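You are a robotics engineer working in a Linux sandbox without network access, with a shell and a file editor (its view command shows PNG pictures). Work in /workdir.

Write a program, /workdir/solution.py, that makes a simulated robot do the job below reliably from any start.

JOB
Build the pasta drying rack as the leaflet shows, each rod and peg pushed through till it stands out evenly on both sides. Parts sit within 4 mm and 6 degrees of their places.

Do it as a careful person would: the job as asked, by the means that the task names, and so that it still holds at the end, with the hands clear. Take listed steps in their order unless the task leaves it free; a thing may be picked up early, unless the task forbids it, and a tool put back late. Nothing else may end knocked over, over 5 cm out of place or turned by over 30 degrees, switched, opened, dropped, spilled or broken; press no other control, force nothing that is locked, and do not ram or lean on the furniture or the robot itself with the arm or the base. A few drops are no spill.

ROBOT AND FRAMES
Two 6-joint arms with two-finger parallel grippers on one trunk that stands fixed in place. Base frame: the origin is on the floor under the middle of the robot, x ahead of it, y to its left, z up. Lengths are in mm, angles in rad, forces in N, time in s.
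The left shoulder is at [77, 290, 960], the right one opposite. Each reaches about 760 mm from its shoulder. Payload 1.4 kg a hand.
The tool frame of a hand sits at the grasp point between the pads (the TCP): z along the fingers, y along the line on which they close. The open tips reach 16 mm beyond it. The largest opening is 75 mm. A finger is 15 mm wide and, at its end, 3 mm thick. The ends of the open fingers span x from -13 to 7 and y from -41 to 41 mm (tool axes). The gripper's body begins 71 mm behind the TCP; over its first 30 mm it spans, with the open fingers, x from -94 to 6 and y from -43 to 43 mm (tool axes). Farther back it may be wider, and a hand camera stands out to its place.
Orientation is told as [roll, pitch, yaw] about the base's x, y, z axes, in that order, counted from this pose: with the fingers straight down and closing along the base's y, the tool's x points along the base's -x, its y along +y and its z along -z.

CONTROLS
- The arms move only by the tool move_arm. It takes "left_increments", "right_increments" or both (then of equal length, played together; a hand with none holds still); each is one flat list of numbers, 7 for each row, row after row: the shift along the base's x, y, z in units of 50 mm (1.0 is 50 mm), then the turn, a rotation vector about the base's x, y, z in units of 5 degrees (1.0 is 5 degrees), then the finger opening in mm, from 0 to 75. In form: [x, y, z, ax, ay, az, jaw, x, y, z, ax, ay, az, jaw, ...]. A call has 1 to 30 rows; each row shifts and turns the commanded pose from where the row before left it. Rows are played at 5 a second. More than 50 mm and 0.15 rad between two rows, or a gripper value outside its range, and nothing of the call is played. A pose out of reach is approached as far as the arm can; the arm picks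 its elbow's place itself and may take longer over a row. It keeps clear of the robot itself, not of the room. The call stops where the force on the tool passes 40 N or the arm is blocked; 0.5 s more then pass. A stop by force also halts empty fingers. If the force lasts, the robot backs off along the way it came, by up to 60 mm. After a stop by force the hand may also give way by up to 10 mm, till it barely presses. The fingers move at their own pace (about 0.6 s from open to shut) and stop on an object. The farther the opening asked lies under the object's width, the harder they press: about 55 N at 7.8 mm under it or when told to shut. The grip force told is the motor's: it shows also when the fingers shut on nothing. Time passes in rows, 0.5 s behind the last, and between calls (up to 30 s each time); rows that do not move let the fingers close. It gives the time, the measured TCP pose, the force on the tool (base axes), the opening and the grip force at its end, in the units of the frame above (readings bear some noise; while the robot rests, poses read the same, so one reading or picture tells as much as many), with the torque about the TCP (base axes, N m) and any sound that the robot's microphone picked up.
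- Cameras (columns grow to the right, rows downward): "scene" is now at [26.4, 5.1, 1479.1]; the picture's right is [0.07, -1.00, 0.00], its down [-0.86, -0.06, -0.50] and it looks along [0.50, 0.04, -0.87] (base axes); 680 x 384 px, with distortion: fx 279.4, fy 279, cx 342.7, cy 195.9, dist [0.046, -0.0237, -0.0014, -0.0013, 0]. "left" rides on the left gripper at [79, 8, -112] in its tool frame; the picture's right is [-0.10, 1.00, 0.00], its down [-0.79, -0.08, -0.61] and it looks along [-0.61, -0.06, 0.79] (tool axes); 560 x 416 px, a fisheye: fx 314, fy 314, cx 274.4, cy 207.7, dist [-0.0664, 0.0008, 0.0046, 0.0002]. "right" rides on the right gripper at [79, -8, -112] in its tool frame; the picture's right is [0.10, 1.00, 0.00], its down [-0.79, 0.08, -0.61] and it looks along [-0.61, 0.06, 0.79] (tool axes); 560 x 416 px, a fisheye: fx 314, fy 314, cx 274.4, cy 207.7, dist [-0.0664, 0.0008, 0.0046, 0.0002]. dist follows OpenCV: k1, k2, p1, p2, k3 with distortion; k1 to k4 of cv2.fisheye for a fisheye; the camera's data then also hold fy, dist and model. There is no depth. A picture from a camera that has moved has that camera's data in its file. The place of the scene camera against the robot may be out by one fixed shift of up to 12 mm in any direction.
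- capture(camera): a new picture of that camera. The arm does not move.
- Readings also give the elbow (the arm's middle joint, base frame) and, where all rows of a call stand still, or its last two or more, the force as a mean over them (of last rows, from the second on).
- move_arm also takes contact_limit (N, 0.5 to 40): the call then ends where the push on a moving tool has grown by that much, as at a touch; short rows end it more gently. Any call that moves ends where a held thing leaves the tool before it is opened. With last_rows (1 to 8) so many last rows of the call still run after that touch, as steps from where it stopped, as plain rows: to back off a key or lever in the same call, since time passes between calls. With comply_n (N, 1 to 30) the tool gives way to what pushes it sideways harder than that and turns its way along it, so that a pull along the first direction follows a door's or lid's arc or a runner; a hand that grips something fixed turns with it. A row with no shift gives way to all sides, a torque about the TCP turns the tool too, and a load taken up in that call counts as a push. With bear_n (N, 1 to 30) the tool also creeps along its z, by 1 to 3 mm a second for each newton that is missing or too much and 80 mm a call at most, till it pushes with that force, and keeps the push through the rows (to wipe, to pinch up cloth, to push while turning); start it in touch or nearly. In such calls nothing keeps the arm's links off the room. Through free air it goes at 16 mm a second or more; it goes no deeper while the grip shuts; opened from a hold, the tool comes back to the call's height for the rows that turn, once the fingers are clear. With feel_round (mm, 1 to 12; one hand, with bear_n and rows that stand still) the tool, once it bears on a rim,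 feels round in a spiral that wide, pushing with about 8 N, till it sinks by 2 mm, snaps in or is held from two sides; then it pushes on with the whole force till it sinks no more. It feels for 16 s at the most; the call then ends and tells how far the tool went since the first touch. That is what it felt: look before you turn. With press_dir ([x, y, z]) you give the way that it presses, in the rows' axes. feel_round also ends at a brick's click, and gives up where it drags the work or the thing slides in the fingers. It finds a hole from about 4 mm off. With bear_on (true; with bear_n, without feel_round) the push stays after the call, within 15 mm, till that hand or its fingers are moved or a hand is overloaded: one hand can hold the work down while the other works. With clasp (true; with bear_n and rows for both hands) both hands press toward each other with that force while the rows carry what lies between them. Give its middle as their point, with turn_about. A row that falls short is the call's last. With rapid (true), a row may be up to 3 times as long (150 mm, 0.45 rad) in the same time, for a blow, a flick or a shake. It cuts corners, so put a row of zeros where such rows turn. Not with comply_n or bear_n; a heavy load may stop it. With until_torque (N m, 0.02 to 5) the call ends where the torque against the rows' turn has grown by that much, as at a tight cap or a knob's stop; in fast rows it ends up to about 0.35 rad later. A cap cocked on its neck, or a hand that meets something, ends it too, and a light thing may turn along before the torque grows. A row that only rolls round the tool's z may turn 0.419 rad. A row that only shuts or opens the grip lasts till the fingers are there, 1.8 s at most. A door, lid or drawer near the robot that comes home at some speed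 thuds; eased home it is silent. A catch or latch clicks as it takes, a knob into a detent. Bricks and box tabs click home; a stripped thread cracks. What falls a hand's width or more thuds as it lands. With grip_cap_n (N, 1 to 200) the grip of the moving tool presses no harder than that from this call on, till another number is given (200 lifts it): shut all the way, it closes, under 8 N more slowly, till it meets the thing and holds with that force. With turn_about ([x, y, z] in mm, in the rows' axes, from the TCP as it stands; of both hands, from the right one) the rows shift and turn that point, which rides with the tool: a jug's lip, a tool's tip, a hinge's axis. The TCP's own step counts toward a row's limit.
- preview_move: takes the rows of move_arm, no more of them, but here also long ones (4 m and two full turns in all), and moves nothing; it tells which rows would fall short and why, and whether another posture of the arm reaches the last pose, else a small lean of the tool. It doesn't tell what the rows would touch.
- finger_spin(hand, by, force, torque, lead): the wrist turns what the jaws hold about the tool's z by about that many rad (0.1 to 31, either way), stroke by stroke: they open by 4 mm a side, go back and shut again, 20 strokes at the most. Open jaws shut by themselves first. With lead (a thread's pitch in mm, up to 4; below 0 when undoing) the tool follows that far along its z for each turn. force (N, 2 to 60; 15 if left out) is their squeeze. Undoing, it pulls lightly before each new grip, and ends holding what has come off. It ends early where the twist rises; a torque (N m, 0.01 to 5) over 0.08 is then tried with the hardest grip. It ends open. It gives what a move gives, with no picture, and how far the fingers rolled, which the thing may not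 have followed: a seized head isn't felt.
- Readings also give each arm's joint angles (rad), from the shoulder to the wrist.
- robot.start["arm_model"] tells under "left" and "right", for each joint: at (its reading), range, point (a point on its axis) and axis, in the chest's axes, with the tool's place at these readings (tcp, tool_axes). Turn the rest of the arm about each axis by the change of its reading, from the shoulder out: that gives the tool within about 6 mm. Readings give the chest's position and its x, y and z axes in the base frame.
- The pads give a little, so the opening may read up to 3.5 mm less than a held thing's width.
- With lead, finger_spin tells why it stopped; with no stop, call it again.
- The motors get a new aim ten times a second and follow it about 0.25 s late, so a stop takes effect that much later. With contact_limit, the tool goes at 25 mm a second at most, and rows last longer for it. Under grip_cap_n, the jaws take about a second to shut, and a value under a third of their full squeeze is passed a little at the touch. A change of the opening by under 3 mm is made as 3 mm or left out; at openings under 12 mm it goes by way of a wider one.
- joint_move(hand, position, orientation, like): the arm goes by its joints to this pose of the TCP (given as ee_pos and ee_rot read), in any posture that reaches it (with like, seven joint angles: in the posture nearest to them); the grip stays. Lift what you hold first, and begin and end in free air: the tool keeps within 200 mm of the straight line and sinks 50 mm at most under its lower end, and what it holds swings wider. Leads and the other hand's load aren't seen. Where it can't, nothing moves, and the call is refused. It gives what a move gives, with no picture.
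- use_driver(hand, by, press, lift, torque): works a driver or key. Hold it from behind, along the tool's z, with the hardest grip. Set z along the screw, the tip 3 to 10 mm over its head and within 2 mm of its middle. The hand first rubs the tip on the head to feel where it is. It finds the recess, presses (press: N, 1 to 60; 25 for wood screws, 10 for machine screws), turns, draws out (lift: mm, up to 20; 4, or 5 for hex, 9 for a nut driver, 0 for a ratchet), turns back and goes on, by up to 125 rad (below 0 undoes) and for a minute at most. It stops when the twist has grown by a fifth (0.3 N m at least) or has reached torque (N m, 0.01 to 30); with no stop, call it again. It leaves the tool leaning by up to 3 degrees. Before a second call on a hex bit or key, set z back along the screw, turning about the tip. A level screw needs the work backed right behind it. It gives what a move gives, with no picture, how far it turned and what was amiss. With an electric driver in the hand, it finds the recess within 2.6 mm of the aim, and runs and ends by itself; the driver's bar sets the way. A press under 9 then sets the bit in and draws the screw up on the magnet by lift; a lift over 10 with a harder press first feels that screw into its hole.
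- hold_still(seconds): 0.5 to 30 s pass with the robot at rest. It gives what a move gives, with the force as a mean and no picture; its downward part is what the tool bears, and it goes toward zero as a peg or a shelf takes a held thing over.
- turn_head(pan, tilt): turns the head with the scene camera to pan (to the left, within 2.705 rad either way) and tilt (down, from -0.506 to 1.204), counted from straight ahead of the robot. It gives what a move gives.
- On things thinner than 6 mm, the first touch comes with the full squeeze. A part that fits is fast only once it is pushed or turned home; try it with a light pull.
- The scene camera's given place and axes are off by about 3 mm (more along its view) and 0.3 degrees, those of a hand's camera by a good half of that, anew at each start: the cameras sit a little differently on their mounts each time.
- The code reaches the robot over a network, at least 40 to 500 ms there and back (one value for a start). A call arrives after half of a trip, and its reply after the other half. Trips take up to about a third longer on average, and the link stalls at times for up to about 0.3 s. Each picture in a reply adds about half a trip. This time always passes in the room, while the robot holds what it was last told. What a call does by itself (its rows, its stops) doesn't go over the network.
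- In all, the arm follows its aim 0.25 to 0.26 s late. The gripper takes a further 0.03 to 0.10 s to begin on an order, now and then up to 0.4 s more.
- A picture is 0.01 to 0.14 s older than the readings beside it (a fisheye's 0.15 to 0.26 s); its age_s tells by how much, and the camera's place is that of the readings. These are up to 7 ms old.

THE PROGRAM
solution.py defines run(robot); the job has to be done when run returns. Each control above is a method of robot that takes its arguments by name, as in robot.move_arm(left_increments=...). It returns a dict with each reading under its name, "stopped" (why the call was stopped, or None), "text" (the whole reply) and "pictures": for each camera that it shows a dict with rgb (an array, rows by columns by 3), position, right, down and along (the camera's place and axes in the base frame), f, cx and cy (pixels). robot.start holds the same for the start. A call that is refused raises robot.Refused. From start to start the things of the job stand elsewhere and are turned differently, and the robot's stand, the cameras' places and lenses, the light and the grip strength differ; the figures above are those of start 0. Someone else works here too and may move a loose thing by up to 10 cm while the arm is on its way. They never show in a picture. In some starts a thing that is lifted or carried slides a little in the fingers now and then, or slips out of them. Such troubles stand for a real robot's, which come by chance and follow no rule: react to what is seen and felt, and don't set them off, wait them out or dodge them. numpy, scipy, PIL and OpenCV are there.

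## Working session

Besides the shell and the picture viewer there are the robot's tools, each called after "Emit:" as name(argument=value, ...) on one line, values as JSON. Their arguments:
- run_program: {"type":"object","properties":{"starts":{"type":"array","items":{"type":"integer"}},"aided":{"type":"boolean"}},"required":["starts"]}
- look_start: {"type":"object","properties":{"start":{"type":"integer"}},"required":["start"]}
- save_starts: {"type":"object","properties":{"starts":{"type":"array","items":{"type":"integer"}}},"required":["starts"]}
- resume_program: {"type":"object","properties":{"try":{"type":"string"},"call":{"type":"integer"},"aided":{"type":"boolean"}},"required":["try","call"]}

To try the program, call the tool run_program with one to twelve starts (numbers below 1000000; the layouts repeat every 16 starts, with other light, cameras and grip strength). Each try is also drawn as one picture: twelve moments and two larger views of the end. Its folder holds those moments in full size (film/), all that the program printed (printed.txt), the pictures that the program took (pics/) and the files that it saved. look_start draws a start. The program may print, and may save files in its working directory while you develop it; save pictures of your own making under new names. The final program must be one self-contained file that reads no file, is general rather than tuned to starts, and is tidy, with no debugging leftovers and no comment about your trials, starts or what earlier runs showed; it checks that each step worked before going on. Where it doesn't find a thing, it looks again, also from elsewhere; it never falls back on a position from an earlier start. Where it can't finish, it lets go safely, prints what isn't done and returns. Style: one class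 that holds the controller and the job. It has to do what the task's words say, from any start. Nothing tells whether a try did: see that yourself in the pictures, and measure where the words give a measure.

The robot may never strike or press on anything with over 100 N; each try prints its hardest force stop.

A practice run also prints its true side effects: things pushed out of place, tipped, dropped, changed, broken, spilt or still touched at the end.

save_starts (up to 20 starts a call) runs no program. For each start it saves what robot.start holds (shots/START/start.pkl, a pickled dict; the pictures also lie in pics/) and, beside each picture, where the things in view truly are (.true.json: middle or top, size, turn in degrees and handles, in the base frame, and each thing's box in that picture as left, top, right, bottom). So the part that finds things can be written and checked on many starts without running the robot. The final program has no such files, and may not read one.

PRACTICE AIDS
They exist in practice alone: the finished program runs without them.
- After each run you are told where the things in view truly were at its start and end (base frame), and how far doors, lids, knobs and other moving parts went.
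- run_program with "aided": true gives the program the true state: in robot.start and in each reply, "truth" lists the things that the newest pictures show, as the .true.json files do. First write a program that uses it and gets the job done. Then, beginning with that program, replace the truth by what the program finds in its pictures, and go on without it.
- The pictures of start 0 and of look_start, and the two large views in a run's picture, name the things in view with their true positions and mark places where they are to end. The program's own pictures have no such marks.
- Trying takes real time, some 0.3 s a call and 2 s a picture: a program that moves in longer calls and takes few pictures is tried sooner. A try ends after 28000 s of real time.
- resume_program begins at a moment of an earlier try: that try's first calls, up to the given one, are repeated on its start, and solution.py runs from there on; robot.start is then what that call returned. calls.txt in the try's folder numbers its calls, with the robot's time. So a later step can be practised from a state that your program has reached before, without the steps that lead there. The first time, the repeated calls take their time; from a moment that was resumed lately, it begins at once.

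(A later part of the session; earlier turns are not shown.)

```bash
cd /workdir; cat src/g_fitting.py src/h_job.py
```

```text
    # ---------------------------------------------------------------- fitting

    def tool_for(self, hand, pose):
        """The hand's pose that gives what it holds a pose."""
        return pose @ inverse(self.load(hand)[1])

    def hosts(self, slot):
        """What a slot's part goes into or onto: a part for each of its tips."""
        if slot.kind in ("upright", "rod"):
            return ["base" if slot.kind == "upright" else "beam"]
        uprights = [other.part for other in self.slots[:2] if other.x * slot.x >= 0]
        return uprights if slot.twin[1, 1] > 0 else uprights[::-1]

    def site(self, slot):
        """A slot's pose, from where its hosts are."""
        base, host = self.pose("base"), self.pose(self.hosts(slot)[0])
        if slot.kind == "beam":
            far, near = (carry(self.pose(other.part), TOP_Z * EZ) for other in self.slots[:2])
            along, across = unit(far - near), unit(np.cross(base[:3, 2], far - near))
            return frame((far + near) / 2, np.c_[along, across, np.cross(along, across)]) @ frame((BEAM_Z - UPRIGHT_Z - TOP_Z) * EZ)
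        at = {"upright": (slot.x, 0, UPRIGHT_Z), "peg": (0, 0, PEG_HOLE_Z), "rod": (slot.x, 0, 0)}[slot.kind]
        return host @ nearest_twin("base", inverse(host) @ base) @ frame(at)

    def aim(self, slot, short):
        """The pose of a slot's part when it is short of home by so much."""
        return self.site(slot) @ slot.twin @ frame(-short * SEATS[slot.kind].way)

    def misses(self, slot):
        """For each tip of a slot's part, how far it is beside its hole's axis and how far short of home."""
        seat, pose = SEATS[slot.kind], inverse(self.aim(slot, 0)) @ self.pose(slot.part)
        miss = carry(pose, seat.tips) - seat.tips
        self.note("tip", slot.part, *(miss + seat.deep * seat.way), turn_of(pose) / DEG,
                  *[self.doubt(slot.part, host, tip)[:3] for host, tip in zip(self.hosts(slot), seat.tips)])
        return np.linalg.norm(np.cross(miss, seat.way), axis=1), -miss @ seat.way

    def tip_doubt(self, slot):
        """How unsure the tips of a slot's part are against their holes: the worst along each axis."""
        tips = zip(self.hosts(slot), SEATS[slot.kind].tips)
        return np.max([self.doubt(slot.part, host, tip)[:3] for host, tip in tips], axis=0)

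    def depth(self, slot):
        return SEATS[slot.kind].deep - self.misses(slot)[1].max()

    def in_hole(self, slot):
        """Whether a slot's part has gone in, at least by its tips."""
        slot.twin = nearest_twin(slot.kind, inverse(self.site(slot)) @ self.pose(slot.part))
        aside, short = self.misses(slot)
        return aside.max() < 4 + SHAPES[slot.kind].radius / 15 * (slot.kind == "rod") and np.abs(short).max() < SEATS[slot.kind].deep - 4

    def thread(self, slot):
        """Tells the filter that a part that has gone in runs through its holes, or its holes round the tenons."""
        seat = SEATS[slot.kind]
        for host, tip in zip(self.hosts(slot), seat.tips):
            if slot.kind in ROUND:
                tip = min(-(inverse(self.aim(slot, 0)) @ self.pose(slot.part))[1, 3], tip[1] - 4) * EY
            hole = carry(inverse(self.pose(host)), self.site(slot)[:3, 3]) * (slot.kind != "beam")
            pose = self.relation(slot.part, host, tip)[0]
            on_axis = frame(np.where(seat.way, pose[:3, 3], hole), pose[:3, :3])
            self.assume(slot.part, host, on_axis, [None if share else 0.4 for share in seat.way] + [None] * 3, tip)

    def allow_sway(self, size):
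        """Allows that a touch has shifted the base and has rocked what stands on it."""
        self.loosen("base", size * np.array([0.8, 0.8, 0.1, 0.15, 0.05, 0.2]))
        for name in self.parts():
            kind, parent = self.frames[name].kind, self.frames[name].parent
            if (kind, parent) == ("upright", "base"):
                self.loosen(name, size * np.array([0.1, 0.1, 0.2, 0.5, 0.4, 0.4]), about=FOOT_Z * EZ)
            elif (kind, parent) == ("beam", "base"):
                self.loosen(name, size * np.array([1, 0.1, 0.1, 0.7, 0.05, 0.5]), about=(FOOT_Z + UPRIGHT_Z - BEAM_Z) * EZ)
            elif (kind, parent) == ("upright", "beam"):
                self.loosen(name, size * np.array([0.05, 0.05, 0.02, 0.25, 0.25, 0.1]), about=(BEAM_Z - UPRIGHT_Z) * EZ)

    def watch(self, hand, slot, size=1.0, inside=False):
        """Both hands' cameras follow up a move of a held part that may have touched the rack. Gives its misses."""
        self.check_hold(hand)
        self.allow_slip(hand, size / 4)
        self.allow_sway(size)
        if inside:
            self.thread(slot)
        lost = [self.see(camera, [slot.part, *self.hosts(slot)]) for camera in (OTHER[hand], hand)]
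        if set(lost[0]) & set(lost[1]):
            raise Lost(lost[0])
        if lost[0] and self.see(OTHER[hand], lost[0]):
            self.take_up_watch(hand, slot)
        return self.misses(slot)

    def take_up_watch(self, hand, slot):
        """The free hand finds a place, out of the other's way, from which it sees the held part and its hosts."""
        seat, body = SEATS[slot.kind], self.body(hand, self.arms[hand].gap, self.load(hand))
        tools = np.array([self.tool_for(hand, self.aim(slot, short)) for short in (seat.deep + 10, seat.deep / 2, -10)])
        keep_off = np.vstack([self.arm_points(hand, joints, body, 15) for joints in self.joints_for(hand, tools)[0]])
        for host, tip in zip(self.hosts(slot), seat.tips):
            self.sight(OTHER[hand], [slot.part, host], tip, keep_off)

    def courses(self, slot, stop=0.0):
        """For each symmetry of a slot's part, poses on its way in till it is short of home by a stop."""
        seat = SEATS[slot.kind]
        steps = [frame(-short * seat.way) for short in (seat.deep + 30, seat.deep / 2 + 15, stop)]
        return self.site(slot) @ symmetries(slot.kind)[:, None] @ steps

    def stop(self, slot):
        """How far short of home a slot's part has to be let go for a new grip, as the fingers would meet the rack:
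        a peg that is held at its middle, a rod that has slid between the pads."""
        hand = self.holder(slot.part)
        place = carry(self.present_grip(hand).pose, 12 * EZ)[1] if hand else -np.inf
        if slot.kind == "peg":
            return 0.0 if hand and place < -20 else PEG_REGRIP
        return place + 50 if slot.kind == "rod" and place > -41 else 0.0

    def fitting_holds(self, hand, slot):
        return self.rate_grips(hand, slot.part, self.grip_options(slot.kind, True), self.courses(slot), MARGIN[slot.kind])

    def pick(self, slot):
        """Lifts a slot's part with a hold that takes it to its place, or else that leaves room for the other hand to."""
        name, pose, courses = slot.part, self.pose(slot.part), self.courses(slot, self.stop(slot))
        self.rests = {}
        if slot.kind in ROUND and 17 < self.frames[name].pose[2, 3] < 25:
            level = turn(EZ * np.arctan2(-pose[0, 1], pose[1, 1]))
            self.rests[slot.kind + " rest"] = frame((*pose[:2, 3], self.pose("table")[2, 3] + 3), level)
        holds = self.holds_on(name, False, shifted(pose, (LIFT[slot.kind] - 10) * EZ))
        plans = [(fitting.rating, hold) for hold in holds
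                 for fitting in self.rate_grips(hold.hand, name, [hold.grip], courses, MARGIN[slot.kind])]
        if all(rating < 0 for rating, _ in plans):
            takers = {hand: self.fitting_holds(OTHER[hand], slot) for hand in HANDS}
            for hold in holds[:40]:
                found = self.find_hand_over(name, hold.hand, hold.grip, takers[hold.hand], 3.0)
                plans.append((found[0].rating - 15 if found else -50, hold))
        hand = self.take(name, max(plans, key=lambda plan: plan[0] + plan[1].rating)[1])
        self.line(hand, shifted(self.pose(hand), LIFT[slot.kind] * EZ), 10, 0.8)
        self.allow_shove(self.loose(slot.kind) if slot.kind in ROUND else [], pose[:3, 3])
        self.check_hold(hand)

    def bring(self, slot):
        """Gets a slot's part into a hand that can take it to its place. Gives that hand."""
        name = slot.part
        if not self.holder(name):
            self.pick(slot)
        for attempt in range(4):
            giver = self.holder(name)
            given, taker = self.present_grip(giver), OTHER[giver]
            for hold in self.rate_grips(giver, name, [given], self.courses(slot, self.stop(slot)), MARGIN[slot.kind] - 5):
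                slot.twin = hold.twin
                return giver
            anyhow = [Hold(0, taker, grip, None) for grip in self.random.permutation(self.grip_options(slot.kind, True))]
            found = self.find_hand_over(name, giver, given, self.fitting_holds(taker, slot))
            found = found or self.find_hand_over(name, giver, given, anyhow)
            if not found or attempt == 3:
                break
            self.hand_over(name, *found)
        raise Trouble(f"no hand can take the {name} to its place")

    def present(self, slot):
        """Brings a slot's part before its hole. Gives the hand that holds it."""
        seat, hand = SEATS[slot.kind], self.bring(slot)
        self.travel(hand, self.tool_for(hand, self.aim(slot, seat.deep + 28)))
        self.check_hold(hand)
        self.allow_slip(hand, 1.0)
        if self.see(hand, [slot.part]):
            self.allow_slip(hand, 5.0)
        self.take_up_watch(hand, slot)
        return hand

    def enter(self, hand, slot):
        """Sets the tips of a held part into their holes: strokes to the rim till one ends in line, then a push.
        A push that fails rocks the rack, so the next stroke aims where the rack stood before."""
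        seat, pushes, rocked = SEATS[slot.kind], 0, False
        aim, foot = self.aim(slot, seat.deep + 4), carry(self.pose("base"), slot.x * EX)
        for attempt in range(18):
            if self.stroke(hand, self.tool_for(hand, aim), aim[:3, :3] @ seat.way, learn=0.5 if attempt else 1):
                raise Trouble(f"the {slot.part} ran into something")
            aside, short = self.watch(hand, slot, 1.0 if rocked else 0.15)
            poor_view = self.tip_doubt(slot)[seat.way == 0].max() > POOR_VIEW
            if rocked and pushes % 3 == 0 or poor_view and attempt % 2 == 0:
                self.take_up_watch(hand, slot)
                aside, short = self.misses(slot)
            if short.max() < seat.deep - 6 and aside.max() < 3:
                return
            if np.linalg.norm(carry(self.pose("base"), slot.x * EX) - foot) > MOST_SHOVE:
                raise Lost([slot.part], "shoves the rack")
            aim = self.aim(slot, seat.deep - 1.5)
            rocked = aside.max() < 1.1 + 0.05 * attempt and short.min() < seat.deep + 1.2 + 0.3 * attempt
            if rocked:
                wiggle, pushes = WIGGLE * (pushes > 0), pushes + 1
                self.line(hand, self.tool_for(hand, self.aim(slot, seat.deep - 12 - 2 * wiggle)), 4 - 2 * wiggle, wiggle=wiggle)
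                depth = seat.deep - self.watch(hand, slot)[1]
                if depth.min() > 4:
                    return
                host, tip = self.hosts(slot)[depth.argmin()], seat.tips[depth.argmin()]
                on_rim = self.relation(slot.part, host, tip + (0.3 - depth.min()) * seat.way)[0]
                self.assume(slot.part, host, on_rim, [0.4 if share else None for share in seat.way] + [None] * 3, tip)
        raise Lost([slot.part], "does not go into its hole")

    def drive(self, hand, slot):
        """Pushes a held part on along its hole, till it is as far as the grip allows or sticks for the third time.
        Rods and pegs bind unless the grip is light and the pads stay in line with the hole.
        A push rocks the rack away, which wedges a rod whose rear end is low, so the hand rides a little high."""
        seat, round_part, axes = SEATS[slot.kind], slot.kind in ROUND, self.load(hand)[1][:3, :3]
        short, ahead, aside, stuck, slack = self.misses(slot)[1].mean(), 0.0, np.zeros(3), 0, 1.4

        def tool(depth):
            load, aim = self.load(hand)[1], shifted(self.aim(slot, depth), RIDE_HIGH * (slot.kind == "rod") * EZ)
            return aim @ inverse(swivelled(load, axes) if round_part else load)

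        for _ in range(12):
            goal = self.stop(slot) if round_part else -4.0
            near = (4.0 if goal else slack) if round_part else 5.5
            if abs(short - goal) < near or 0 < short < goal or stuck == 3:
                return
            if round_part:
                self.set_jaw(hand, 0, LIGHT_GRIP)
            if np.linalg.norm(turn_of(inverse(tool(short)) @ self.pose(hand))) > 2 * DEG:
                self.line(hand, tool(short), 3)
            target = short + (goal - short) / np.ceil(abs(short - goal) / seat.step)
            self.line(hand, shifted(tool(target - ahead), aside), 2 if stuck else 5, wiggle=WIGGLE if stuck else 0)
            before, short = short, self.watch(hand, slot, inside=True)[1].mean()
            if slot.kind == "rod":
                aside = np.clip(aside + 0.6 * (tool(short) - self.pose(hand))[:3, 3], -3.5, 3.5)
            self.note("drive", target, ahead, short, aside)
            if short - target + ahead > (9 if before - short < 0.4 * (before - target) else 14) and short > goal + near:
                self.line(hand, tool(min(short + 6, seat.deep - 8)), 5)
                short, ahead, stuck = self.watch(hand, slot, inside=True)[1].mean(), 0.0, stuck + 1
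            elif (short - goal) * (before - goal) < 0:
                ahead, slack = -0.6 * ahead, 2.1
            else:
                ahead = np.clip(ahead + 0.7 * (short - target), -6, 8)

    def inspect(self, slot):
        """Looks how far a part that no hand holds has gone in: from where the hands are, then from other places."""
        seat, name, hosts, ends, seen = SEATS[slot.kind], slot.part, self.hosts(slot), 0.0, False
        hands = sorted(HANDS, key=lambda hand: np.linalg.norm(self.pose(hand)[:3, 3] - self.pose(name)[:3, 3]))
        self.allow_move(name, 1.5)
        self.thread(slot)
        for attempt, hand in enumerate(hands[::-1] + hands * 2):
            lost = self.look(hand, [name, hosts[0]]) if attempt > 1 else self.see(hand, [name, *hosts])
            self.note("inspect", name, lost, np.round(self.fits[name], 2))
            seen |= name not in lost and self.fits[name].length > 50
            ends += self.fits[name].ends
            if lost or ends < 0:
                self.allow_move(name, 2)
                ends = 0.0
            sure = self.tip_doubt(slot) @ np.abs(seat.way) < 0.7
            if attempt and not lost and sure and (slot.kind not in ROUND or ends > 8):
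                return
        raise Trouble(f"cannot see how far the {name} has gone in") if seen else Lost([name])

    def fill(self, slot, slack):
        """Fits a slot's part, from whatever state it is in, till it is seen to be home within some slack (mm)."""
        for attempt in range(6):
            hand = self.holder(slot.part)
            if not hand and self.in_hole(slot):
                self.inspect(slot)
                if self.in_hole(slot) and np.abs(self.misses(slot)[1]).max() < min(slack + 0.4 * attempt, 3.3):
                    return
            if not self.in_hole(slot):
                hand = self.present(slot)
                self.enter(hand, slot)
            else:
                hand = hand or self.take(slot.part, self.holds_on(slot.part, True, self.aim(slot, 0))[0])
                self.in_hole(slot)
                self.thread(slot)
                self.see(hand, [slot.part])
                self.take_up_watch(hand, slot)
            self.drive(hand, slot)
            if self.depth(slot) < FIRM_DEPTH:
                raise Lost([slot.part], "sticks at the rim")
            self.let_go(hand, slot)
        raise Trouble(f"the {slot.part} does not get home")

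    def let_go(self, hand, slot):
        """Leaves a part in its hole. A peg that is in by its tip alone sags."""
        short, entry = self.misses(slot)[1].max(), self.frames[slot.part]
        self.release(hand, self.hosts(slot)[0] if slot.kind in ROUND else "base")
        if slot.kind == "peg" and short > 28:
            rim, up = (short - 11) * EY, self.pose(slot.part)[2, :3]
            entry.pose = entry.pose @ frame(rim, turn(np.cross(EY, up) * PEG_SAG)) @ frame(-rim)

    # ---------------------------------------------------------------- the job

    def choose(self, slot):
        """Gives a slot a loose part of its kind: the nearest one, after a trouble the next."""
        if slot.part and self.frames[slot.part].parent != "table":
            return
        if "base" in self.missing() or not self.loose(slot.kind):
            self.survey()
        loose = self.loose(slot.kind)
        if "base" in self.missing() or not loose:
            raise Trouble("cannot find: " + ", ".join(self.missing()))
        slot.part = loose[slot.troubles % len(loose)]

    def loose(self, kind):
        names = [name for name in self.parts() if (self.frames[name].kind, self.frames[name].parent) == (kind, "table")]
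        return sorted(names, key=lambda name: self.pose(name)[0, 3])

    def settle(self, slot):
        """Tells the filter how an upright or the beam sits once it is home. The uprights then sway with the beam."""
        if slot.kind == "upright":
            foot = inverse(self.pose("base")) @ self.aim(slot, 0) @ frame(FOOT_Z * EZ)
            self.assume(slot.part, "base", foot, (0.3, 0.3, 0.2, 1, 1, 1), FOOT_Z * EZ)
        elif slot.kind == "beam":
            seat = frame(BEAM_Z * EZ) @ nearest_twin("beam", self.frames["beam"].pose)
            self.assume("beam", "base", seat, (2, 3, 0.3, 1, 0.15, 1.5))
            for other in self.slots[:2]:
                self.attach(other.part, "beam")

    def free_hands(self, slot):
        """Gets the hands out of whatever they were doing: a part that is well in its hole stays there."""
        for hand, arm in self.arms.items():
            fitting = arm.holds and arm.holds == slot.part and "base" in self.parts()
            depth = self.depth(slot) if fitting and self.near_hole(slot) else -99
            if depth >= FIRM_DEPTH and self.in_hole(slot):
                self.let_go(hand, slot)
            elif arm.holds and arm.gap < arm.width - 5:
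                self.forget(arm.holds)
                arm.holds = None
            elif depth > -15:
                way = self.pose(slot.part)[:3, :3] @ SEATS[slot.kind].way
                self.set_jaw(hand, 0)
                self.line(hand, shifted(self.pose(hand), -(40 + depth) * way), 6)
            elif not arm.holds and self.clearance(hand, arm.joints, self.body(hand, arm.gap), self.obstacles()) < 15:
                self.withdraw(hand, max(arm.jaw, arm.gap + 14))

    def near_hole(self, slot):
        self.in_hole(slot)
        return self.misses(slot)[0].max() < 20

    def find_again(self, name):
        """Looks from several places for a part that is held or fitted. Gives whether it is still about there."""
        hands = [hand for hand in HANDS if not self.arms[hand].holds]
        for size, hand in zip((2, 4, 6, 8), hands * 4):
            self.allow_move(name, size)
            lost = self.look(hand, [name, "base"])
            if name not in lost and self.fits[name].length > 50:
                return True
            if "base" in lost and size == 4 and not self.holder(name):
                self.forget("base")
                self.survey()
        return False

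    def recover(self, slot, trouble):
        """After a trouble, finds out where the parts have got to. Repeated troubles cast doubt on the arms' errors."""
        self.free_hands(slot)
        for arm in self.arms.values() if slot.troubles > 1 else ():
            self.cov[arm.span, arm.span] += np.diag((JOINT_OFFSET / 5) ** 2)
        for name in trouble.names if isinstance(trouble, Lost) else ():
            entry = self.frames[name]
            if entry.kind and entry.parent == "table":
                for other in self.loose(entry.kind):
                    self.forget(other)
            elif entry.kind and "base" in self.parts() and not self.find_again(name):
                if self.holder(name):
                    self.lay_down(self.holder(name))
                self.forget(name)
        for hand, arm in self.arms.items():
            if arm.holds and (slot.troubles % 3 == 0 or slot is not self.next_slot()):
                self.lay_down(hand)
        if self.missing():
            self.survey()
        self.park(*[hand for hand, arm in self.arms.items() if not arm.holds])

    def next_slot(self):
        return next((slot for slot in self.slots if not slot.done), None)

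    def work_off(self, slack):
        """Fills the open slots in their order."""
        slot = trouble = None
        while self.next_slot():
            try:
                if trouble:
                    self.recover(slot, trouble)
                slot, trouble = self.next_slot(), None
                self.choose(slot)
                self.fill(slot, slack[slot.kind])
                self.settle(slot)
                slot.done = True
                self.note("done", slot.part)
            except self.faults as error:
                print(f"Trouble: {error}.")
                slot.troubles, trouble = slot.troubles + 1, error
                if slot.troubles > MOST_TROUBLES:
                    raise

    def leave(self):
        """Lets go safely and takes the hands clear."""
        if self.next_slot():
            self.free_hands(self.next_slot())
        for hand, arm in self.arms.items():
            if arm.holds:
                self.lay_down(hand)
        self.park(*HANDS)

    def build(self):
        """Builds the rack, then checks every peg and rod once more."""
        try:
            self.take_reading(self.robot.turn_head(pan=0.0, tilt=1.0))
            picture = self.robot.capture(camera="scene")["pictures"]["scene"]
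            self.add_frame("scene camera", None, camera_pose(picture), (7, 7, 8, 0.35, 0.35, 0.35))
            self.work_off(FIRST_SLACK)
            for slot in self.slots:
                slot.done = slot.kind not in ROUND
            self.work_off(LAST_SLACK)
        except self.faults:
            print("Giving up.")
        try:
            self.leave()
        except self.faults as error:
            print(f"Not done: the hands are not clear, as {error}.")
        undone = [f"the {slot.kind} at {slot.x:.0f} mm along the base" for slot in self.slots if not slot.done]
        print("Not done, or not confirmed: " + ", ".join(undone) + "." if undone else "The rack is built.")

    def note(self, *what):
        pass


def run(robot):
    RackBuilder(robot).build()
```

```bash
cd /workdir; ls runs | tail -50; cat dev/final.py; cat dev/ed.py; cat dev/sol_dev.py; cat dev/sol_res.py; for r in runs/05[5679]*; do grep -H "swivel peg" $r/printed.txt | cut -c1-160; done | head -120
```

```text
052_start222
052_start223
053_start217
054_start224
054_start225
054_start226
054_start227
054_start228
054_start229
054_start230
054_start231
055_start225
056_start226
056_start228
056_start231
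056_start232
056_start233
056_start234
057_start226
057_start235
057_start236
057_start237
057_start238
057_start239
057_start240
057_start241
058_start300
058_start301
058_start302
058_start303
058_start304
058_start305
058_start306
058_start307
058_start308
058_start309
058_start310
058_start311
059_start303
059_start306
059_start308
059_start309
059_start312
059_start313
059_start314
059_start315
059_start316
059_start317
059_start318
059_start319
"""python dev/final.py OUT: rack.py without the notes"""
import ast,sys
src=open('/workdir/dev/rack.py').read(); lines=src.split('\n'); drop=set()
for n in ast.walk(ast.parse(src)):
    if isinstance(n,ast.Expr) and isinstance(n.value,ast.Call) and getattr(n.value.func,'attr','')=='note': drop|=set(range(n.lineno-1,n.end_lineno))
    if isinstance(n,ast.FunctionDef) and n.name=='note': drop|=set(range(n.lineno-2,n.end_lineno))
    if isinstance(n,ast.Assign) and getattr(n.targets[0],'attr','')=='last_fit': drop.add(n.lineno-1)
out='\n'.join(l for i,l in enumerate(lines) if i not in drop)
ast.parse(out); assert 'note(' not in out.replace('note_leaflet(','')
open(sys.argv[1],'w').write(out); print(len(out.split('\n')),'lines, longest',max(map(len,out.split('\n'))))
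A,B,C,DS,D,E,F,G,H=['/workdir/src/'+n+'.py' for n in 'a_geometry b_head c_filter d_search d_seeing e_motion f_holding g_fitting h_job'.split()]
def sub(p,a,b):
    s=open(p).read(); assert s.count(a)==1,(p,s.count(a),a); open(p,'w').write(s.replace(a,b))
def method(p,name,text):
    """replace a whole method"""
    import re
    s=open(p).read(); a=s.index(f'    def {name}('); m=re.search(r'\n\n    (def |@|# ---)',s[a:]); b=a+m.start()+1 if m else len(s)
    open(p,'w').write(s[:a]+text.strip('\n')+'\n'+s[b:])
import sys; sys.path.insert(0,'/workdir/dev')
from harness import *
def run(robot):
    def go():
        c=Dev(Bot(robot)); c.quiet=True; c.build()
    full(go)
import sys; sys.path.insert(0,'/workdir/dev')
from harness import *
RUN,CK='052_start217','done5'
def run(robot):
    def go():
        c=Dev.resume(robot,f'/workdir/runs/{RUN}/ck/{CK}.pkl'); c.quiet=True
        c.work_off(FIRST_SLACK)
    full(go)
runs/057_start237/printed.txt:TEST swivel peg 1 278 -11
runs/057_start239/printed.txt:TEST swivel peg 1 340 14
runs/057_start240/printed.txt:TEST swivel peg 0 182 -7
```

```bash
cd /workdir; ls runs/059_start306; cat dev/harness.py; for r in runs/05[679]*; do grep -H "swivel" $r/log.txt 2>/dev/null | grep peg | cut -c1-160; done | head -150
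```

```text
calls.txt
ck
film
film.png
log.txt
ov
pics
printed.txt
solution.py
"""dev only: logging robot, checkpoints, overlays"""
from util import *
import os, traceback
T0=time.time()
class Bot:
    def __init__(s,robot,n=0): s.r=robot; s.start=robot.start; s.Refused=robot.Refused; s.n=n; s.last=robot.start; s.truth={}
    def __getattr__(s,k):
        f=getattr(s.r,k)
        def call(**kw):
            r=f(**kw); s.n+=1; s.last=r
            odd=[l for l in r.get('text','').split('\n') if l and not l.startswith(('time_s','left_','right_','chest','head','truth')) and 'joints allow a turn' not in l]
            if odd and k!='capture': print(f'[{s.n}] TEXT',' / '.join(odd)[:300])
            if r.get('stopped'): print(f'[{s.n}] STOPPED',k,r['stopped'])
            return r
        return call
class Dev(RackBuilder):
    quiet=False; prev=''; ndone=0
    def note(s,*w):
        n=s.robot.n
        if w[0]=='see':
            _,cam,pic,fits=w
            os.makedirs('ov',exist_ok=True)
            try: cv2.imwrite(f'ov/{n:03d}_{cam}.jpg',overlay(s,cam,pic)[:,:,::-1])
            except Exception: pass
            if not s.quiet or any(sh<.7 and l>50 for sh,l,_ in fits.values()): print(f'[{n}] see {cam}',' '.join(f"{k.replace(' ','')[:2]+k[-1]}:{sh:.2f}/{l:.0f}" for k,(sh,l,_) in fits.items() if l>50 and (sh<.8 or l>400)))
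        elif w[0]=='done': s.checkpoint('done%d'%s.ndone,quiet=True); s.ndone+=1; print(f'[{n}] DONE',w[1],'t=%.0f real=%.0f'%(s.reading['time_s'],time.time()-T0))
        else:
            line=' '.join(map(str,(f'[{n}]',*w)))
            if line!=s.prev: print(line)
            s.prev=line
    def see(s,camera,*a,**k):
        if s.keep: s.checkpoint(f'see{s.robot.n+1}',quiet=True)
        r=super().see(camera,*a,**k)
        if s.keep: pickle.dump(s.robot.last,open(f'ck/pic{s.robot.n}.pkl','wb'))
        return r
    keep=True
    def checkpoint(s,tag,quiet=False):
        os.makedirs('ck',exist_ok=True)
        d={k:v for k,v in s.__dict__.items() if k not in('robot','last_fit','faults')}
        d['reading']={k:v for k,v in d['reading'].items() if k!='pictures'}
        st={'pictures':{c:{k:(v if k!='rgb' else np.zeros(v.shape[:2]+(0,))) for k,v in p.items()} for c,p in s.robot.start['pictures'].items()}}
        pickle.dump((d,s.robot.n,st),open(f'ck/{tag}.pkl','wb'))
        if not quiet: print(f'[{s.robot.n}] checkpoint',tag,'t=%.0f'%s.reading['time_s'])
    @classmethod
    def resume(cls,robot,path):
        d,n,st=pickle.load(open(path,'rb')); c=cls.__new__(cls); c.__dict__.update(d)
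        for a in c.arms.values(): a.__dict__.setdefault('trail',[])
        c.robot=Bot(robot,n) if robot else SimpleNamespace(n=n); c.robot.start=st; c.faults=(Trouble,robot.Refused) if robot else (Trouble,); return c
def seed(c,things): seed_truth(c,things)
def compare(c,things):
    """filter minus truth for the parts"""
    out=''
    for t in things:
        k=KIND.get(t['name']); N=[n for n in c.parts() if n.startswith(k or '?')]
        if N:
            n=min(N,key=lambda n:np.linalg.norm(c.pose(n)[:3,3]-t['centre'])); e=c.pose(n)[:3,3]-t['centre']
            out+=' %s(%.0f %.0f %.0f)'%(n[:2]+n[-1],*e)
    return out
def guarded(f):
    def run(robot):
        t=time.time()
        try: f(robot)
        except Exception: print(traceback.format_exc()[-1500:])
        print('real %.0f s'%(time.time()-t))
    return run

def full(robot,quiet=True):
    """whole job; the detailed log goes to log.txt, a digest to the output"""
    import sys,io,contextlib
    out=sys.stdout
    class Tee:
        def __init__(s): s.f=open('log.txt','w'); s.buf=''
        def write(s,t):
            s.f.write(t); s.f.flush(); s.buf+=t
            while '\n' in s.buf:
                l,s.buf=s.buf.split('\n',1)
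                if not l.startswith('[') or 'STOPPED' in l: out.write(l[:200]+'\n')
        def flush(s): pass
    with contextlib.redirect_stdout(Tee()):
        t=time.time()
        try: robot()
        except Exception: print(traceback.format_exc()[-1200:])
        print('real %.0f s'%(time.time()-t))
runs/056_start228/log.txt:[252] swivel peg 1 -21 [  0.22 134.39] [  0.6  144.91]
runs/056_start228/log.txt:[355] swivel peg 1 5 [  0.56 136.62] [  0.6  105.84]
runs/056_start228/log.txt:[362] swivel peg 1 6 [ 0.57 86.9 ] [ 0.46 80.65]
runs/056_start228/log.txt:[368] swivel peg 1 11 [  0.39 123.18] [  0.7  115.09]
runs/056_start228/log.txt:[372] swivel peg 1 -4 [ 0.57 85.94] [ 0.75 93.07]
runs/056_start231/log.txt:[186] swivel peg 0 -22 [ 0.34 63.26] [ 0.49 75.19]
runs/056_start231/log.txt:[188] swivel peg 0 -24 [ 0.39 64.06] [ 0.51 73.72]
runs/056_start231/log.txt:[190] swivel peg 0 -24 [ 0.29 73.46] [ 0.45 80.07]
runs/056_start234/log.txt:[237] swivel peg 1 21 [ 0.57 85.02] [  0.37 121.28]
runs/057_start237/log.txt:TEST swivel peg 1 278 -11
runs/057_start237/log.txt:[311] swivel peg 1 20 [ 0.35 57.47] [ 0.89 44.79]
runs/057_start237/log.txt:[325] swivel peg 1 9 [ 0.21 63.14] [ 0.89 49.83]
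runs/057_start237/log.txt:[483] swivel peg 1 15 [ 0.43 51.86] [ 0.69 70.8 ]
runs/057_start237/log.txt:[485] swivel peg 1 -15 [  0.56 104.62] [  0.74 106.71]
runs/057_start239/log.txt:[317] swivel peg 0 -4 [ 0.54 62.58] [ 0.67 57.78]
runs/057_start239/log.txt:[323] swivel peg 0 -4 [ 0.58 76.89] [ 0.82 75.92]
runs/057_start239/log.txt:TEST swivel peg 1 340 14
runs/057_start239/log.txt:[345] swivel peg 1 -17 [ 0.24 94.38] [  0.95 105.65]
runs/057_start240/log.txt:TEST swivel peg 0 182 -7
runs/057_start240/log.txt:[358] swivel peg 0 6 [ 0.53 57.75] [ 0.7  57.11]
runs/059_start303/log.txt:[305] swivel peg 0 -29 [ 0.5  62.39] [ 0.51 19.01]
runs/059_start306/log.txt:[189] swivel peg 0 -4 [ 0.43 56.74] [ 0.47 57.3 ]
runs/059_start306/log.txt:[191] swivel peg 0 -7 [ 0.57 58.27] [ 0.45 57.89]
runs/059_start306/log.txt:[193] swivel peg 0 -11 [ 0.43 71.15] [ 0.81 52.84]
runs/059_start306/log.txt:[298] swivel peg 1 4 [ 0.5  75.91] [ 0.65 75.48]
```

```bash
cd /workdir; cat src/d_search.py; sed -n 1,110p src/a_geometry.py
```

```text
    # ---------------------------------------------------------------- finding

    def blanked(self, camera, picture):
        """A picture with the parts blacked out that are in the rack or in a hand."""
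        rgb, into = picture["rgb"].copy(), inverse(self.pose(camera + " camera"))
        for name in self.parts() if "base" in self.parts() else ():
            points = carry(into @ self.pose(name), SHAPES[self.frames[name].kind].skin)
            if self.frames[name].parent != "table" and points[:, 2].min() > 20:
                outline = cv2.convexHull(project(picture, points).round().astype(np.int32))
                cv2.fillConvexPoly(rgb, outline, (0, 0, 0))
                cv2.polylines(rgb, [outline], True, (0, 0, 0), 5)
        return {**picture, "rgb": rgb}

    def spot(self, camera, picture, kind, lie, count, area=WORK_AREA):
        """The best places in a picture for a kind of part that lies on the table, clear of the known parts: score, pose."""
        axes, middle, top = LIES[kind][lie]
        cell, step = {"peg": (1.5, 6), "peg rest": (3.0, 10), "rod": (2.5, 2)}.get(kind, (3.0, 3))
        places, colours = top_view(self.blanked(camera, picture), self.pose(camera + " camera"), TABLE_Z + top, cell, *area)
        table = table_and_leaflet(colours)[0]
        if not table.any():
            return []
        image, places = likeness(kind, lie, colours, table), places - EZ * (top - middle)
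        scores, yaws = np.full(image.shape, -1.0), np.zeros(image.shape)
        for yaw in np.arange(-90, 270 if kind == "upright" else 90, step) * DEG:
            score = cv2.filter2D(image, -1, stencil(kind, turn(EZ * yaw) @ axes, cell), borderType=cv2.BORDER_CONSTANT)
            yaws[score > scores], scores = yaw, np.maximum(score, scores)
        spots, known = [], [(self.frames[name].kind, self.pose(name)) for name in self.parts()]
        while len(spots) < count:
            for other, pose in known:
                scores[depth_in(other, carry(inverse(pose), places)) < (4 if other == "base" and kind in ROUND else 12)] = -1
            best = np.unravel_index(scores.argmax(), scores.shape)
            known = [(kind, frame(places[best], turn(EZ * yaws[best]) @ axes))]
            spots.append((scores[best], known[0][1]))
        return spots

    def register(self, name, camera, pose, slack):
        """Takes a part that a camera spotted into the filter; it lies level, give or take some slack (mm)."""
        kind, view = name.split()[0], self.pose(camera + " camera")
        upward = np.abs(pose[2, :3]) > 0.7
        spread = np.r_[np.where(upward, slack, 30), np.where(upward, 10, slack / 3)]
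        spread[4] *= kind not in ROUND
        self.add_frame(name, "table", shifted(pose, -TABLE_Z * EZ), spread, kind)
        self.assume(name, camera + " camera", inverse(view) @ pose,
                    [None if up else 4 + slack for up in upward] + [(4 if kind == "peg" else 2) if up else None for up in upward])

    def spot_missing(self, camera, picture, point=None, reach=0.0):
        """Looks in a picture, all over or round a point, for the parts whose places are not known, and confirms them.
        Pegs are too small for the head's camera."""
        sought = self.missing()
        for kind in KIT:
            around = reach + (0 if kind == "peg" else 150)
            area = (point[:2] - around, point[:2] + around) if reach else WORK_AREA
            for lie in range(len(LIES[kind])):
                names = [name for name in self.missing() if name.startswith(kind)]
                if not names or (kind == "peg" and camera == "scene"):
                    break
                spots = self.spot(camera, picture, kind, lie, len(names), area)
                self.note("spots", kind, lie, [round(score, 2) for score, _ in spots])
                for name, (score, pose) in zip(names, spots):
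                    if score > SPOT_SCORE[kind][lie]:
                        if kind == "base" and pose[0, 0] < 0:
                            pose = pose @ frame(axes=turn(EZ * np.pi))
                        self.register(name, camera, pose, PROPPED[kind] if name in self.frames else 0.2)
        self.confirm([name for name in sought if name in self.parts()])

    def missing(self):
        return [name for name in NAMES if name not in self.parts()]

    def forget(self, name):
        """Strikes a part off the known ones, and its place in the rack off the filled ones."""
        self.frames[name].kind = None
        for slot in self.slots:
            if slot.part == name:
                slot.part, slot.done = None, False
        for rider in self.parts() if name != "base" else ():
            if self.frames[rider].parent == name:
                self.attach(rider, "base")

    def overlook(self, point, height):
        """Brings a free hand's camera high over a point of the table. Gives the hand, or None."""
        for hand in sorted(HANDS, key=lambda side: np.linalg.norm(arm_root(side) - point)):
            heading = np.arctan2(*(point - arm_root(hand))[1::-1])
            body, obstacles = self.body(hand, 75), self.obstacles()
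            for lean, aside in product(np.arange(5, 56, 10) * DEG, (0, 0.5, -0.5)):
                pose = frame(point, tool_axes(heading + aside, lean)) @ frame((-15, 0, -height))
                joints, room = self.joints_for(hand, pose)
                if not self.arms[hand].holds and room > 15 and self.clearance(hand, joints, body, obstacles) > 35:
                    self.park(OTHER[hand])
                    self.travel(hand, pose)
                    self.set_jaw(hand, 75)
                    return hand
        return None

    def note_leaflet(self, picture):
        """Puts a screen of obstacle points where the leaflet stands, with some to spare on both sides."""
        places, colours = top_view(picture, self.pose("scene camera"), TABLE_Z, 3.0, *WORK_AREA)
        sheet = table_and_leaflet(colours)[1]
        columns = np.nonzero(sheet.any(0))[0]
        if len(columns) > 40:
            columns = columns[len(columns) // 4:-len(columns) // 4]
            foot = places[sheet[:, columns].argmax(0), columns]
            line = np.polyfit(foot[:, 1], foot[:, 0], 1)
            y, z = np.meshgrid(foot[:, 1].mean() + np.arange(-300, 301, 15), np.arange(0, 281, 15))
            self.leaflet = np.stack([np.polyval(line, y) + 0.15 * z, y, TABLE_Z + z], -1).reshape(-1, 3)

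    def survey(self):
        """Finds the parts whose places are not known: with the head's camera, then with the hands' from above."""
        self.park(*HANDS)
        picture = self.robot.capture(camera="scene")["pictures"]["scene"]
        if not len(self.leaflet):
            self.note_leaflet(picture)
        self.spot_missing("scene", picture)
        hints = []
        for kind in {name.split()[0] for name in self.missing()}:
            hints += [(score + 0.2, pose) for score, pose in self.spot("scene", picture, "peg rest" if kind == "peg" else kind, 0, 2)]
            hints += self.spot("scene", picture, kind, -1, 3)
        self.note("hints", [(round(score, 2), pose[:2, 3].round()) for score, pose in hints])
        stops = [(pose[:3, 3], 130) for score, pose in sorted(hints, key=lambda hint: -hint[0]) if score > 0.45]
        stops += [(np.array([x, y, TABLE_Z]), 220) for x, y in product((350, 580), (-450, -220, 10, 240, 470))]
        for point, height in stops:
            hand = self.missing() and self.overlook(point, height)
            if hand:
                self.see(hand)
                self.spot_missing(hand, self.picture, point, 0.7 * height)

    def confirm(self, names):
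        """Checks spotted parts from above with the hands' cameras, and forgets those that are not there."""
        while names:
            point = self.pose(names[0])[:3, 3]
            hand = self.overlook(point, 130 if names[0].startswith("peg") else 170)
            near = [name for name in names if hand and np.linalg.norm(self.pose(name)[:3, 3] - point) < 170]
            lost = self.see(hand, near) if hand else []
            clear = [name for name in near if self.fits[name].length > 1.5 * SHAPES[self.frames[name].kind].radius]
            for name in lost:
                self.forget(name)
            names = [name for name in names[1:] if name not in lost + clear]
"""Builds the pasta drying rack: two uprights, the top beam, two locking pegs, five rods.

The arms' own readings are far coarser than the fits, so one Kalman filter holds the poses of
all parts and the errors of arms and cameras. It is fed with the parts' edges in the pictures
of all three cameras, and every fit is aimed, made and checked through it.
Lengths are in mm, angles in rad unless a name or a comment says degrees.
"""
from collections import namedtuple
from itertools import product
from types import SimpleNamespace

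import cv2
import numpy as np
from scipy.ndimage import binary_dilation, binary_erosion, binary_opening, gaussian_filter1d
from scipy.sparse.csgraph import dijkstra
from scipy.spatial import ConvexHull
from scipy.spatial.distance import cdist
from scipy.spatial.transform import Rotation

HANDS = ("left", "right")
OTHER = {"left": "right", "right": "left"}
EX, EY, EZ = np.eye(3)
DEG = np.pi / 180
Match = namedtuple("Match", "share length ends")
Hold = namedtuple("Hold", "rating hand grip twin")

# The kit. All parts have the axes of the finished rack: x along the beam, y along the rods, z up.
TABLE_Z = 740.0  # first guess, refined by the filter
WORK_AREA = ((130.0, -720.0), (900.0, 720.0))
KIT = {"base": 1, "beam": 1, "upright": 2, "rod": 5, "peg": 2}
NAMES = [kind if count == 1 else f"{kind} {k}" for kind, count in KIT.items() for k in range(count)]
MORTISE_X = 112.0
ROD_PITCH = 38.0
FOOT_Z, SHOULDER_Z, PEG_HOLE_Z, TOP_Z = -102.0, 68.0, 102.6, 122.0  # on an upright
UPRIGHT_Z, BEAM_Z = 113.0, 195.0  # their middles over the base's middle
ROUND = {"rod": (6.0, 130.0), "peg": (5.0, 35.0)}  # radius, half length
# How each part goes in, in its own axes: the way, how far from the rim to home, the longest push, its leading tips.
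SEATS = {
    "upright": SimpleNamespace(way=-EZ, deep=20.0, step=20.0, tips=np.array([-TOP_Z * EZ])),
    "beam": SimpleNamespace(way=-EZ, deep=54.0, step=20.0, tips=np.array([(MORTISE_X, 0, -14), (-MORTISE_X, 0, -14)])),
    "peg": SimpleNamespace(way=EY, deep=46.0, step=18.0, tips=np.array([35 * EY])),
    "rod": SimpleNamespace(way=EY, deep=150.0, step=36.0, tips=np.array([130 * EY])),
}
# The leaflet's steps: each part and its place along the base, the far ones first.
STEPS = [("upright", MORTISE_X), ("upright", -MORTISE_X), ("beam", 0), ("peg", MORTISE_X), ("peg", -MORTISE_X)]
STEPS += [("rod", ROD_PITCH * hole) for hole in (2, 1, 0, -1, -2)]

# The arm. Joints: heading, shoulder, elbow, wrist pitch, wrist side, roll.
JOINT_LOW = np.array([-2.5, -1.536, 0.035, -1.536, -1.536, -2.059])
JOINT_HIGH = np.array([2.5, 2.059, 3.054, 1.536, 1.536, 2.059])
JOINT_LEVER = np.array([550.0, 550, 450, 280, 220, 160])  # about how far the hand goes for each rad
UPPER_ARM, FOREARM, WRIST = 264.0, np.array([245.0, 0, 60]), 74.0
WRIST_TO_TCP = np.array([166.3, 0, -44.0])
TOOL_ON_WRIST = np.array([[0, 0, 1.0], [0, 1, 0], [-1, 0, 0]])
FINGERS_DOWN = np.diag([-1.0, 1, -1])
PINCH = 8 * EZ  # where the pads bear on a part, in the tool's axes


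def unit(v):
    v = np.asarray(v, float)
    return v / np.maximum(np.linalg.norm(v, axis=-1, keepdims=True), 1e-12)


def turn(vector):
    """The rotation matrix of a rotation vector."""
    return cv2.Rodrigues(np.asarray(vector, float))[0]


def turn_of(matrix):
    """The rotation vector of a rotation matrix or a pose."""
    return Rotation.from_matrix(matrix[:3, :3]).as_rotvec()


def frame(at=(0, 0, 0), axes=None):
    pose = np.eye(4)
    pose[:3, 3] = at
    if axes is not None:
        pose[:3, :3] = axes
    return pose


def inverse(pose):
    return frame(-pose[:3, :3].T @ pose[:3, 3], pose[:3, :3].T)


def carry(pose, points):
    return np.asarray(points, float) @ pose[:3, :3].T + pose[:3, 3]


def shifted(pose, by):
    return frame(by) @ pose


def nudge(step):
    """The pose of a small shift and turn, given as six numbers."""
    return frame(step[:3], turn(step[3:]))


def offset(pose):
    return np.r_[pose[:3, 3], turn_of(pose)]


def blend(start, end, share):
    """The pose at a share of the straight way between two poses."""
    rotation = turn(share * turn_of(end[:3, :3] @ start[:3, :3].T)) @ start[:3, :3]
    return frame(start[:3, 3] + share * (end[:3, 3] - start[:3, 3]), rotation)


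def adjoint(pose):
    """Maps a small motion in a pose's own axes to the same motion in its parent's."""
```

```bash
cd /workdir; grep -n -i "STOPPED\|TEXT\|Trouble" runs/059_start30[389]/log.txt runs/059_start31*/log.txt | cut -c1-260 | head -70
```

```text
runs/059_start303/log.txt:63:[140] TEXT stopped in row 6 (left hand): the held thing left the tool; the commanded pose is now the measured one
runs/059_start303/log.txt:64:[140] STOPPED move_arm stopped in row 6 (left hand): the held thing left the tool; the commanded pose is now the measured one
runs/059_start303/log.txt:65:Trouble: the upright 0 slipped out of the fingers.
runs/059_start303/log.txt:345:Trouble: the rod 0 cannot be seen in the expected place.
runs/059_start308/log.txt:27:Trouble: the upright 1 cannot be seen in the expected place.
runs/059_start312/log.txt:40:Trouble: the upright 0 cannot be seen in the expected place.
runs/059_start312/log.txt:82:Trouble: the beam cannot be seen in the expected place.
runs/059_start314/log.txt:34:Trouble: the upright 0 cannot be seen in the expected place.
runs/059_start315/log.txt:329:[534] TEXT stopped in row 14 (right hand): the held thing left the tool; the commanded pose is now the measured one
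runs/059_start315/log.txt:330:[534] STOPPED move_arm stopped in row 14 (right hand): the held thing left the tool; the commanded pose is now the measured one
runs/059_start315/log.txt:331:Trouble: the rod 1 slipped out of the fingers.
runs/059_start319/log.txt:86:[145] TEXT stopped in row 8 (left hand): the held thing left the tool; the commanded pose is now the measured one
runs/059_start319/log.txt:87:[145] STOPPED move_arm stopped in row 8 (left hand): the held thing left the tool; the commanded pose is now the measured one
runs/059_start319/log.txt:88:Trouble: the beam slipped out of the fingers.
runs/059_start319/log.txt:366:Trouble: the rod 3 cannot be seen in the expected place.
```

```bash
cd /workdir; grep -n "def table_and_leaflet" -A32 src/a_geometry.py; grep -n "def top_view" -A16 src/a_geometry.py; grep -n "def warmth" -A8 src/a_geometry.py; cat dev/refit.py | head -40; cat shots/0/pics/000_scene.true.json | head -c 1500
```

```text
375:def table_and_leaflet(colours):
376-    """Which cells of a top view show the table with what lies on it, and which the leaflet."""
377-    blue = (warmth(colours) < -0.05) & (colours[..., 2] > 55)
378-    table = outline_filled(binary_opening(blue, iterations=5))
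379-    level = np.median(colours[blue & table, 2]) if table.any() else 255
380-    leaflet = outline_filled(largest_patch(binary_opening(table & (colours.min(-1) > 1.05 * level), iterations=2)))
381-    return table & ~leaflet, leaflet
382-
383-
384-def likeness(kind, lie, colours, table):
385-    """From 0 to 1, how much each colour of a top view is like that of a part's lit top."""
386-    red, green, blue = np.moveaxis(colours, -1, 0)
387-    wooden = np.clip(warmth(colours) * 8, 0, 1) * table
388-    if kind == "rod":
389-        return wooden * np.clip(2 * (green / np.median(green[table]) - 1), 0, 1)
390-    if kind == "peg" and lie == 0:
391-        hue = (green - blue) / np.maximum(red - blue, 10)
392-        return wooden * np.clip(5 * (np.percentile(hue[wooden >= wooden.max()], 70) - hue), 0, 1)
393-    if kind.startswith("peg"):
394-        return wooden
395-    return wooden * np.clip(3.3 * (red / np.percentile(red[wooden >= wooden.max()], 60) - 0.6), 0, 1)
396-
397-
398-def stencil(kind, axes, cell):
399-    """Weights that give 1 on the top view of a part and 0 on anything even."""
400-    ticks = np.arange(-int(SHAPES[kind].radius / cell) - 6, int(SHAPES[kind].radius / cell) + 7) * cell
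401-    points = np.stack(np.meshgrid(ticks, ticks, [0.0], indexing="ij"), -1)[:, :, 0] @ axes
402-    depth = depth_in(kind, points)
403-    from_hole = np.min([np.abs(points - middle).max(-1) - radius for middle, axis, radius in HOLES.get(kind, ())
404-                        if abs(axes[2] @ axis) > 0.5] + [np.full(depth.shape, 99)], 0)
405-    inside, around = (depth < -0.7) & (from_hole > 1), (depth > 1) & (depth < 9)
406-    weights = inside / inside.sum() - around / around.sum()
407-    if (from_hole < 0).any():
353:def top_view(picture, view, height, cell, low, high):
354-    """A picture laid out on a level plane: the cells' places, and their colours (0 where it shows nothing)."""
355-    x, y = np.meshgrid(np.arange(low[0], high[0], cell), np.arange(low[1], high[1], cell), indexing="ij")
356-    places = np.stack([x, y, np.full_like(x, height)], -1)
357-    local = carry(inverse(view), places)
358-    pixels = project(picture, local)
359-    shown = in_view(picture, pixels, 1) & (local[..., 2] > 0)
360-    return places, colours_at(picture["rgb"].astype(np.float32), pixels) * shown[..., None]
361-
362-
363-def largest_patch(mask):
364-    count, labels, stats, _ = cv2.connectedComponentsWithStats(mask.astype(np.uint8))
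365-    return labels == 1 + stats[1:, cv2.CC_STAT_AREA].argmax() if count > 1 else mask
366-
367-
368-def outline_filled(mask):
369-    filled = np.zeros(mask.shape, np.uint8)
207:def warmth(colours):
208-    """Above 0.1 on wood, about 0 on the robot, below 0 on the table."""
209-    return (colours[..., 0] - colours[..., 2]) / (colours[..., 0] + colours[..., 2] + 20)
210-
211-
212-def wood_in(image):
213-    """From 0 to 1, where a picture shows wood, with the glints that border on bright wood."""
214-    wood, pale, white = warmth(image) > 0.065, image.min(-1) > 190, image.min(-1) > 232
215-    glints = binary_dilation(wood & (image[..., 0] > 225), iterations=3, mask=pale)
"""python refit.py RUN N [wanted,..] [zoom cx cy half]: redo a see offline"""
from harness import *
import sys
def load(run,n):
    d=glob.glob(f'/workdir/runs/{run}*')[0]
    c=Dev.resume(None,f'{d}/ck/see{n}.pkl'); r=pickle.load(open(f'{d}/ck/pic{n}.pkl','rb'))
    cam=list(r['pictures'])[0]; c.picture=r['pictures'][cam]; c.keep=False
    return c,cam,r
if __name__=='__main__':
    os.chdir('/tmp')
    c,cam,r=load(sys.argv[1],int(sys.argv[2])); W=sys.argv[3].split(',') if len(sys.argv)>3 else []
    pic=c.picture; e=c.expected_edges(cam,pic,c.parts()); z=4
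    a=overlay(c,cam,pic,z,(e,np.ones(len(e.pixels),bool),None))
    before={n:c.pose(n) for n in W}
    print(c.see(cam,W,fresh=False),{k:np.round(v,2) for k,v in c.fits.items() if v.length>20})
    for n in W: print(n,offset(inverse(before[n])@c.pose(n))*(1,1,1,57,57,57))
    c.fit_picture(cam,pic,c.parts()); b=overlay(c,cam,pic,z)
    u,v=project(pic,carry(inverse(c.pose(cam+' camera')),c.pose(W[0])[:3,3])); u,v=(559-u)*z,(415-v)*z; H=int(sys.argv[4])*z if len(sys.argv)>4 else 90*z
    u,v=int(np.clip(u,H,560*z-H)),int(np.clip(v,H,416*z-H))
    mosaic([x[v-H:v+H,u-H:u+H] for x in (a,b)],2)
{"time_s": 0.0, "things": [{"name": "rack base", "centre": [559.0, 46.0, 751.0], "size": [150.0, 280.0, 22.0], "yaw": -95.0, "tilt": 0, "foot_top_z": [740.0, 762.0], "box": [311, 127, 371, 207]}, {"name": "top beam", "centre": [587.0, 208.0, 754.0], "size": [40.0, 270.0, 28.0], "yaw": -92.0, "tilt": 0, "foot_top_z": [740.0, 768.0], "box": [279, 121, 307, 192]}, {"name": "upright", "centre": [537.0, 305.0, 751.0], "size": [22.0, 36.0, 244.0], "yaw": 6.0, "tilt": 90, "foot_top_z": [740.0, 762.0], "box": [251, 165, 269, 200]}, {"name": "locking peg", "centre": [613.0, -128.0, 761.0], "size": [70.0, 10.0, 10.0], "yaw": -89.0, "tilt": 0, "foot_top_z": [756.0, 766.0], "box": [388, 150, 409, 154]}, {"name": "upright", "centre": [534.0, 408.0, 751.0], "size": [22.0, 36.0, 244.0], "yaw": 20.0, "tilt": 90, "foot_top_z": [740.0, 762.0], "box": [222, 133, 240, 197]}, {"name": "locking peg", "centre": [653.0, -128.0, 761.0], "size": [70.0, 10.0, 10.0], "yaw": -89.0, "tilt": 0, "foot_top_z": [756.0, 766.0], "box": [387, 141, 408, 144]}, {"name": "drying rod", "centre": [356.0, -257.0, 762.0], "size": [260.0, 12.0, 12.0], "yaw": -93.0, "tilt": 0, "foot_top_z": [756.0, 768.0], "box": [400, 220, 497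, 234]}, {"name": "drying rod", "centre": [394.0, -259.0, 762.0], "size": [260.0, 12.0, 12.0], "yaw": -93.0, "tilt": 0, "foot_top_z": [756.0, 768.0], "box": [401, 208, 496, 221]}, {"name": "drying rod", "centre": [432.0, -261.0, 762.0], "size": [260.0, 12.0, 12.0], "yaw": -93.0, "tilt": 0, "foot_to
```

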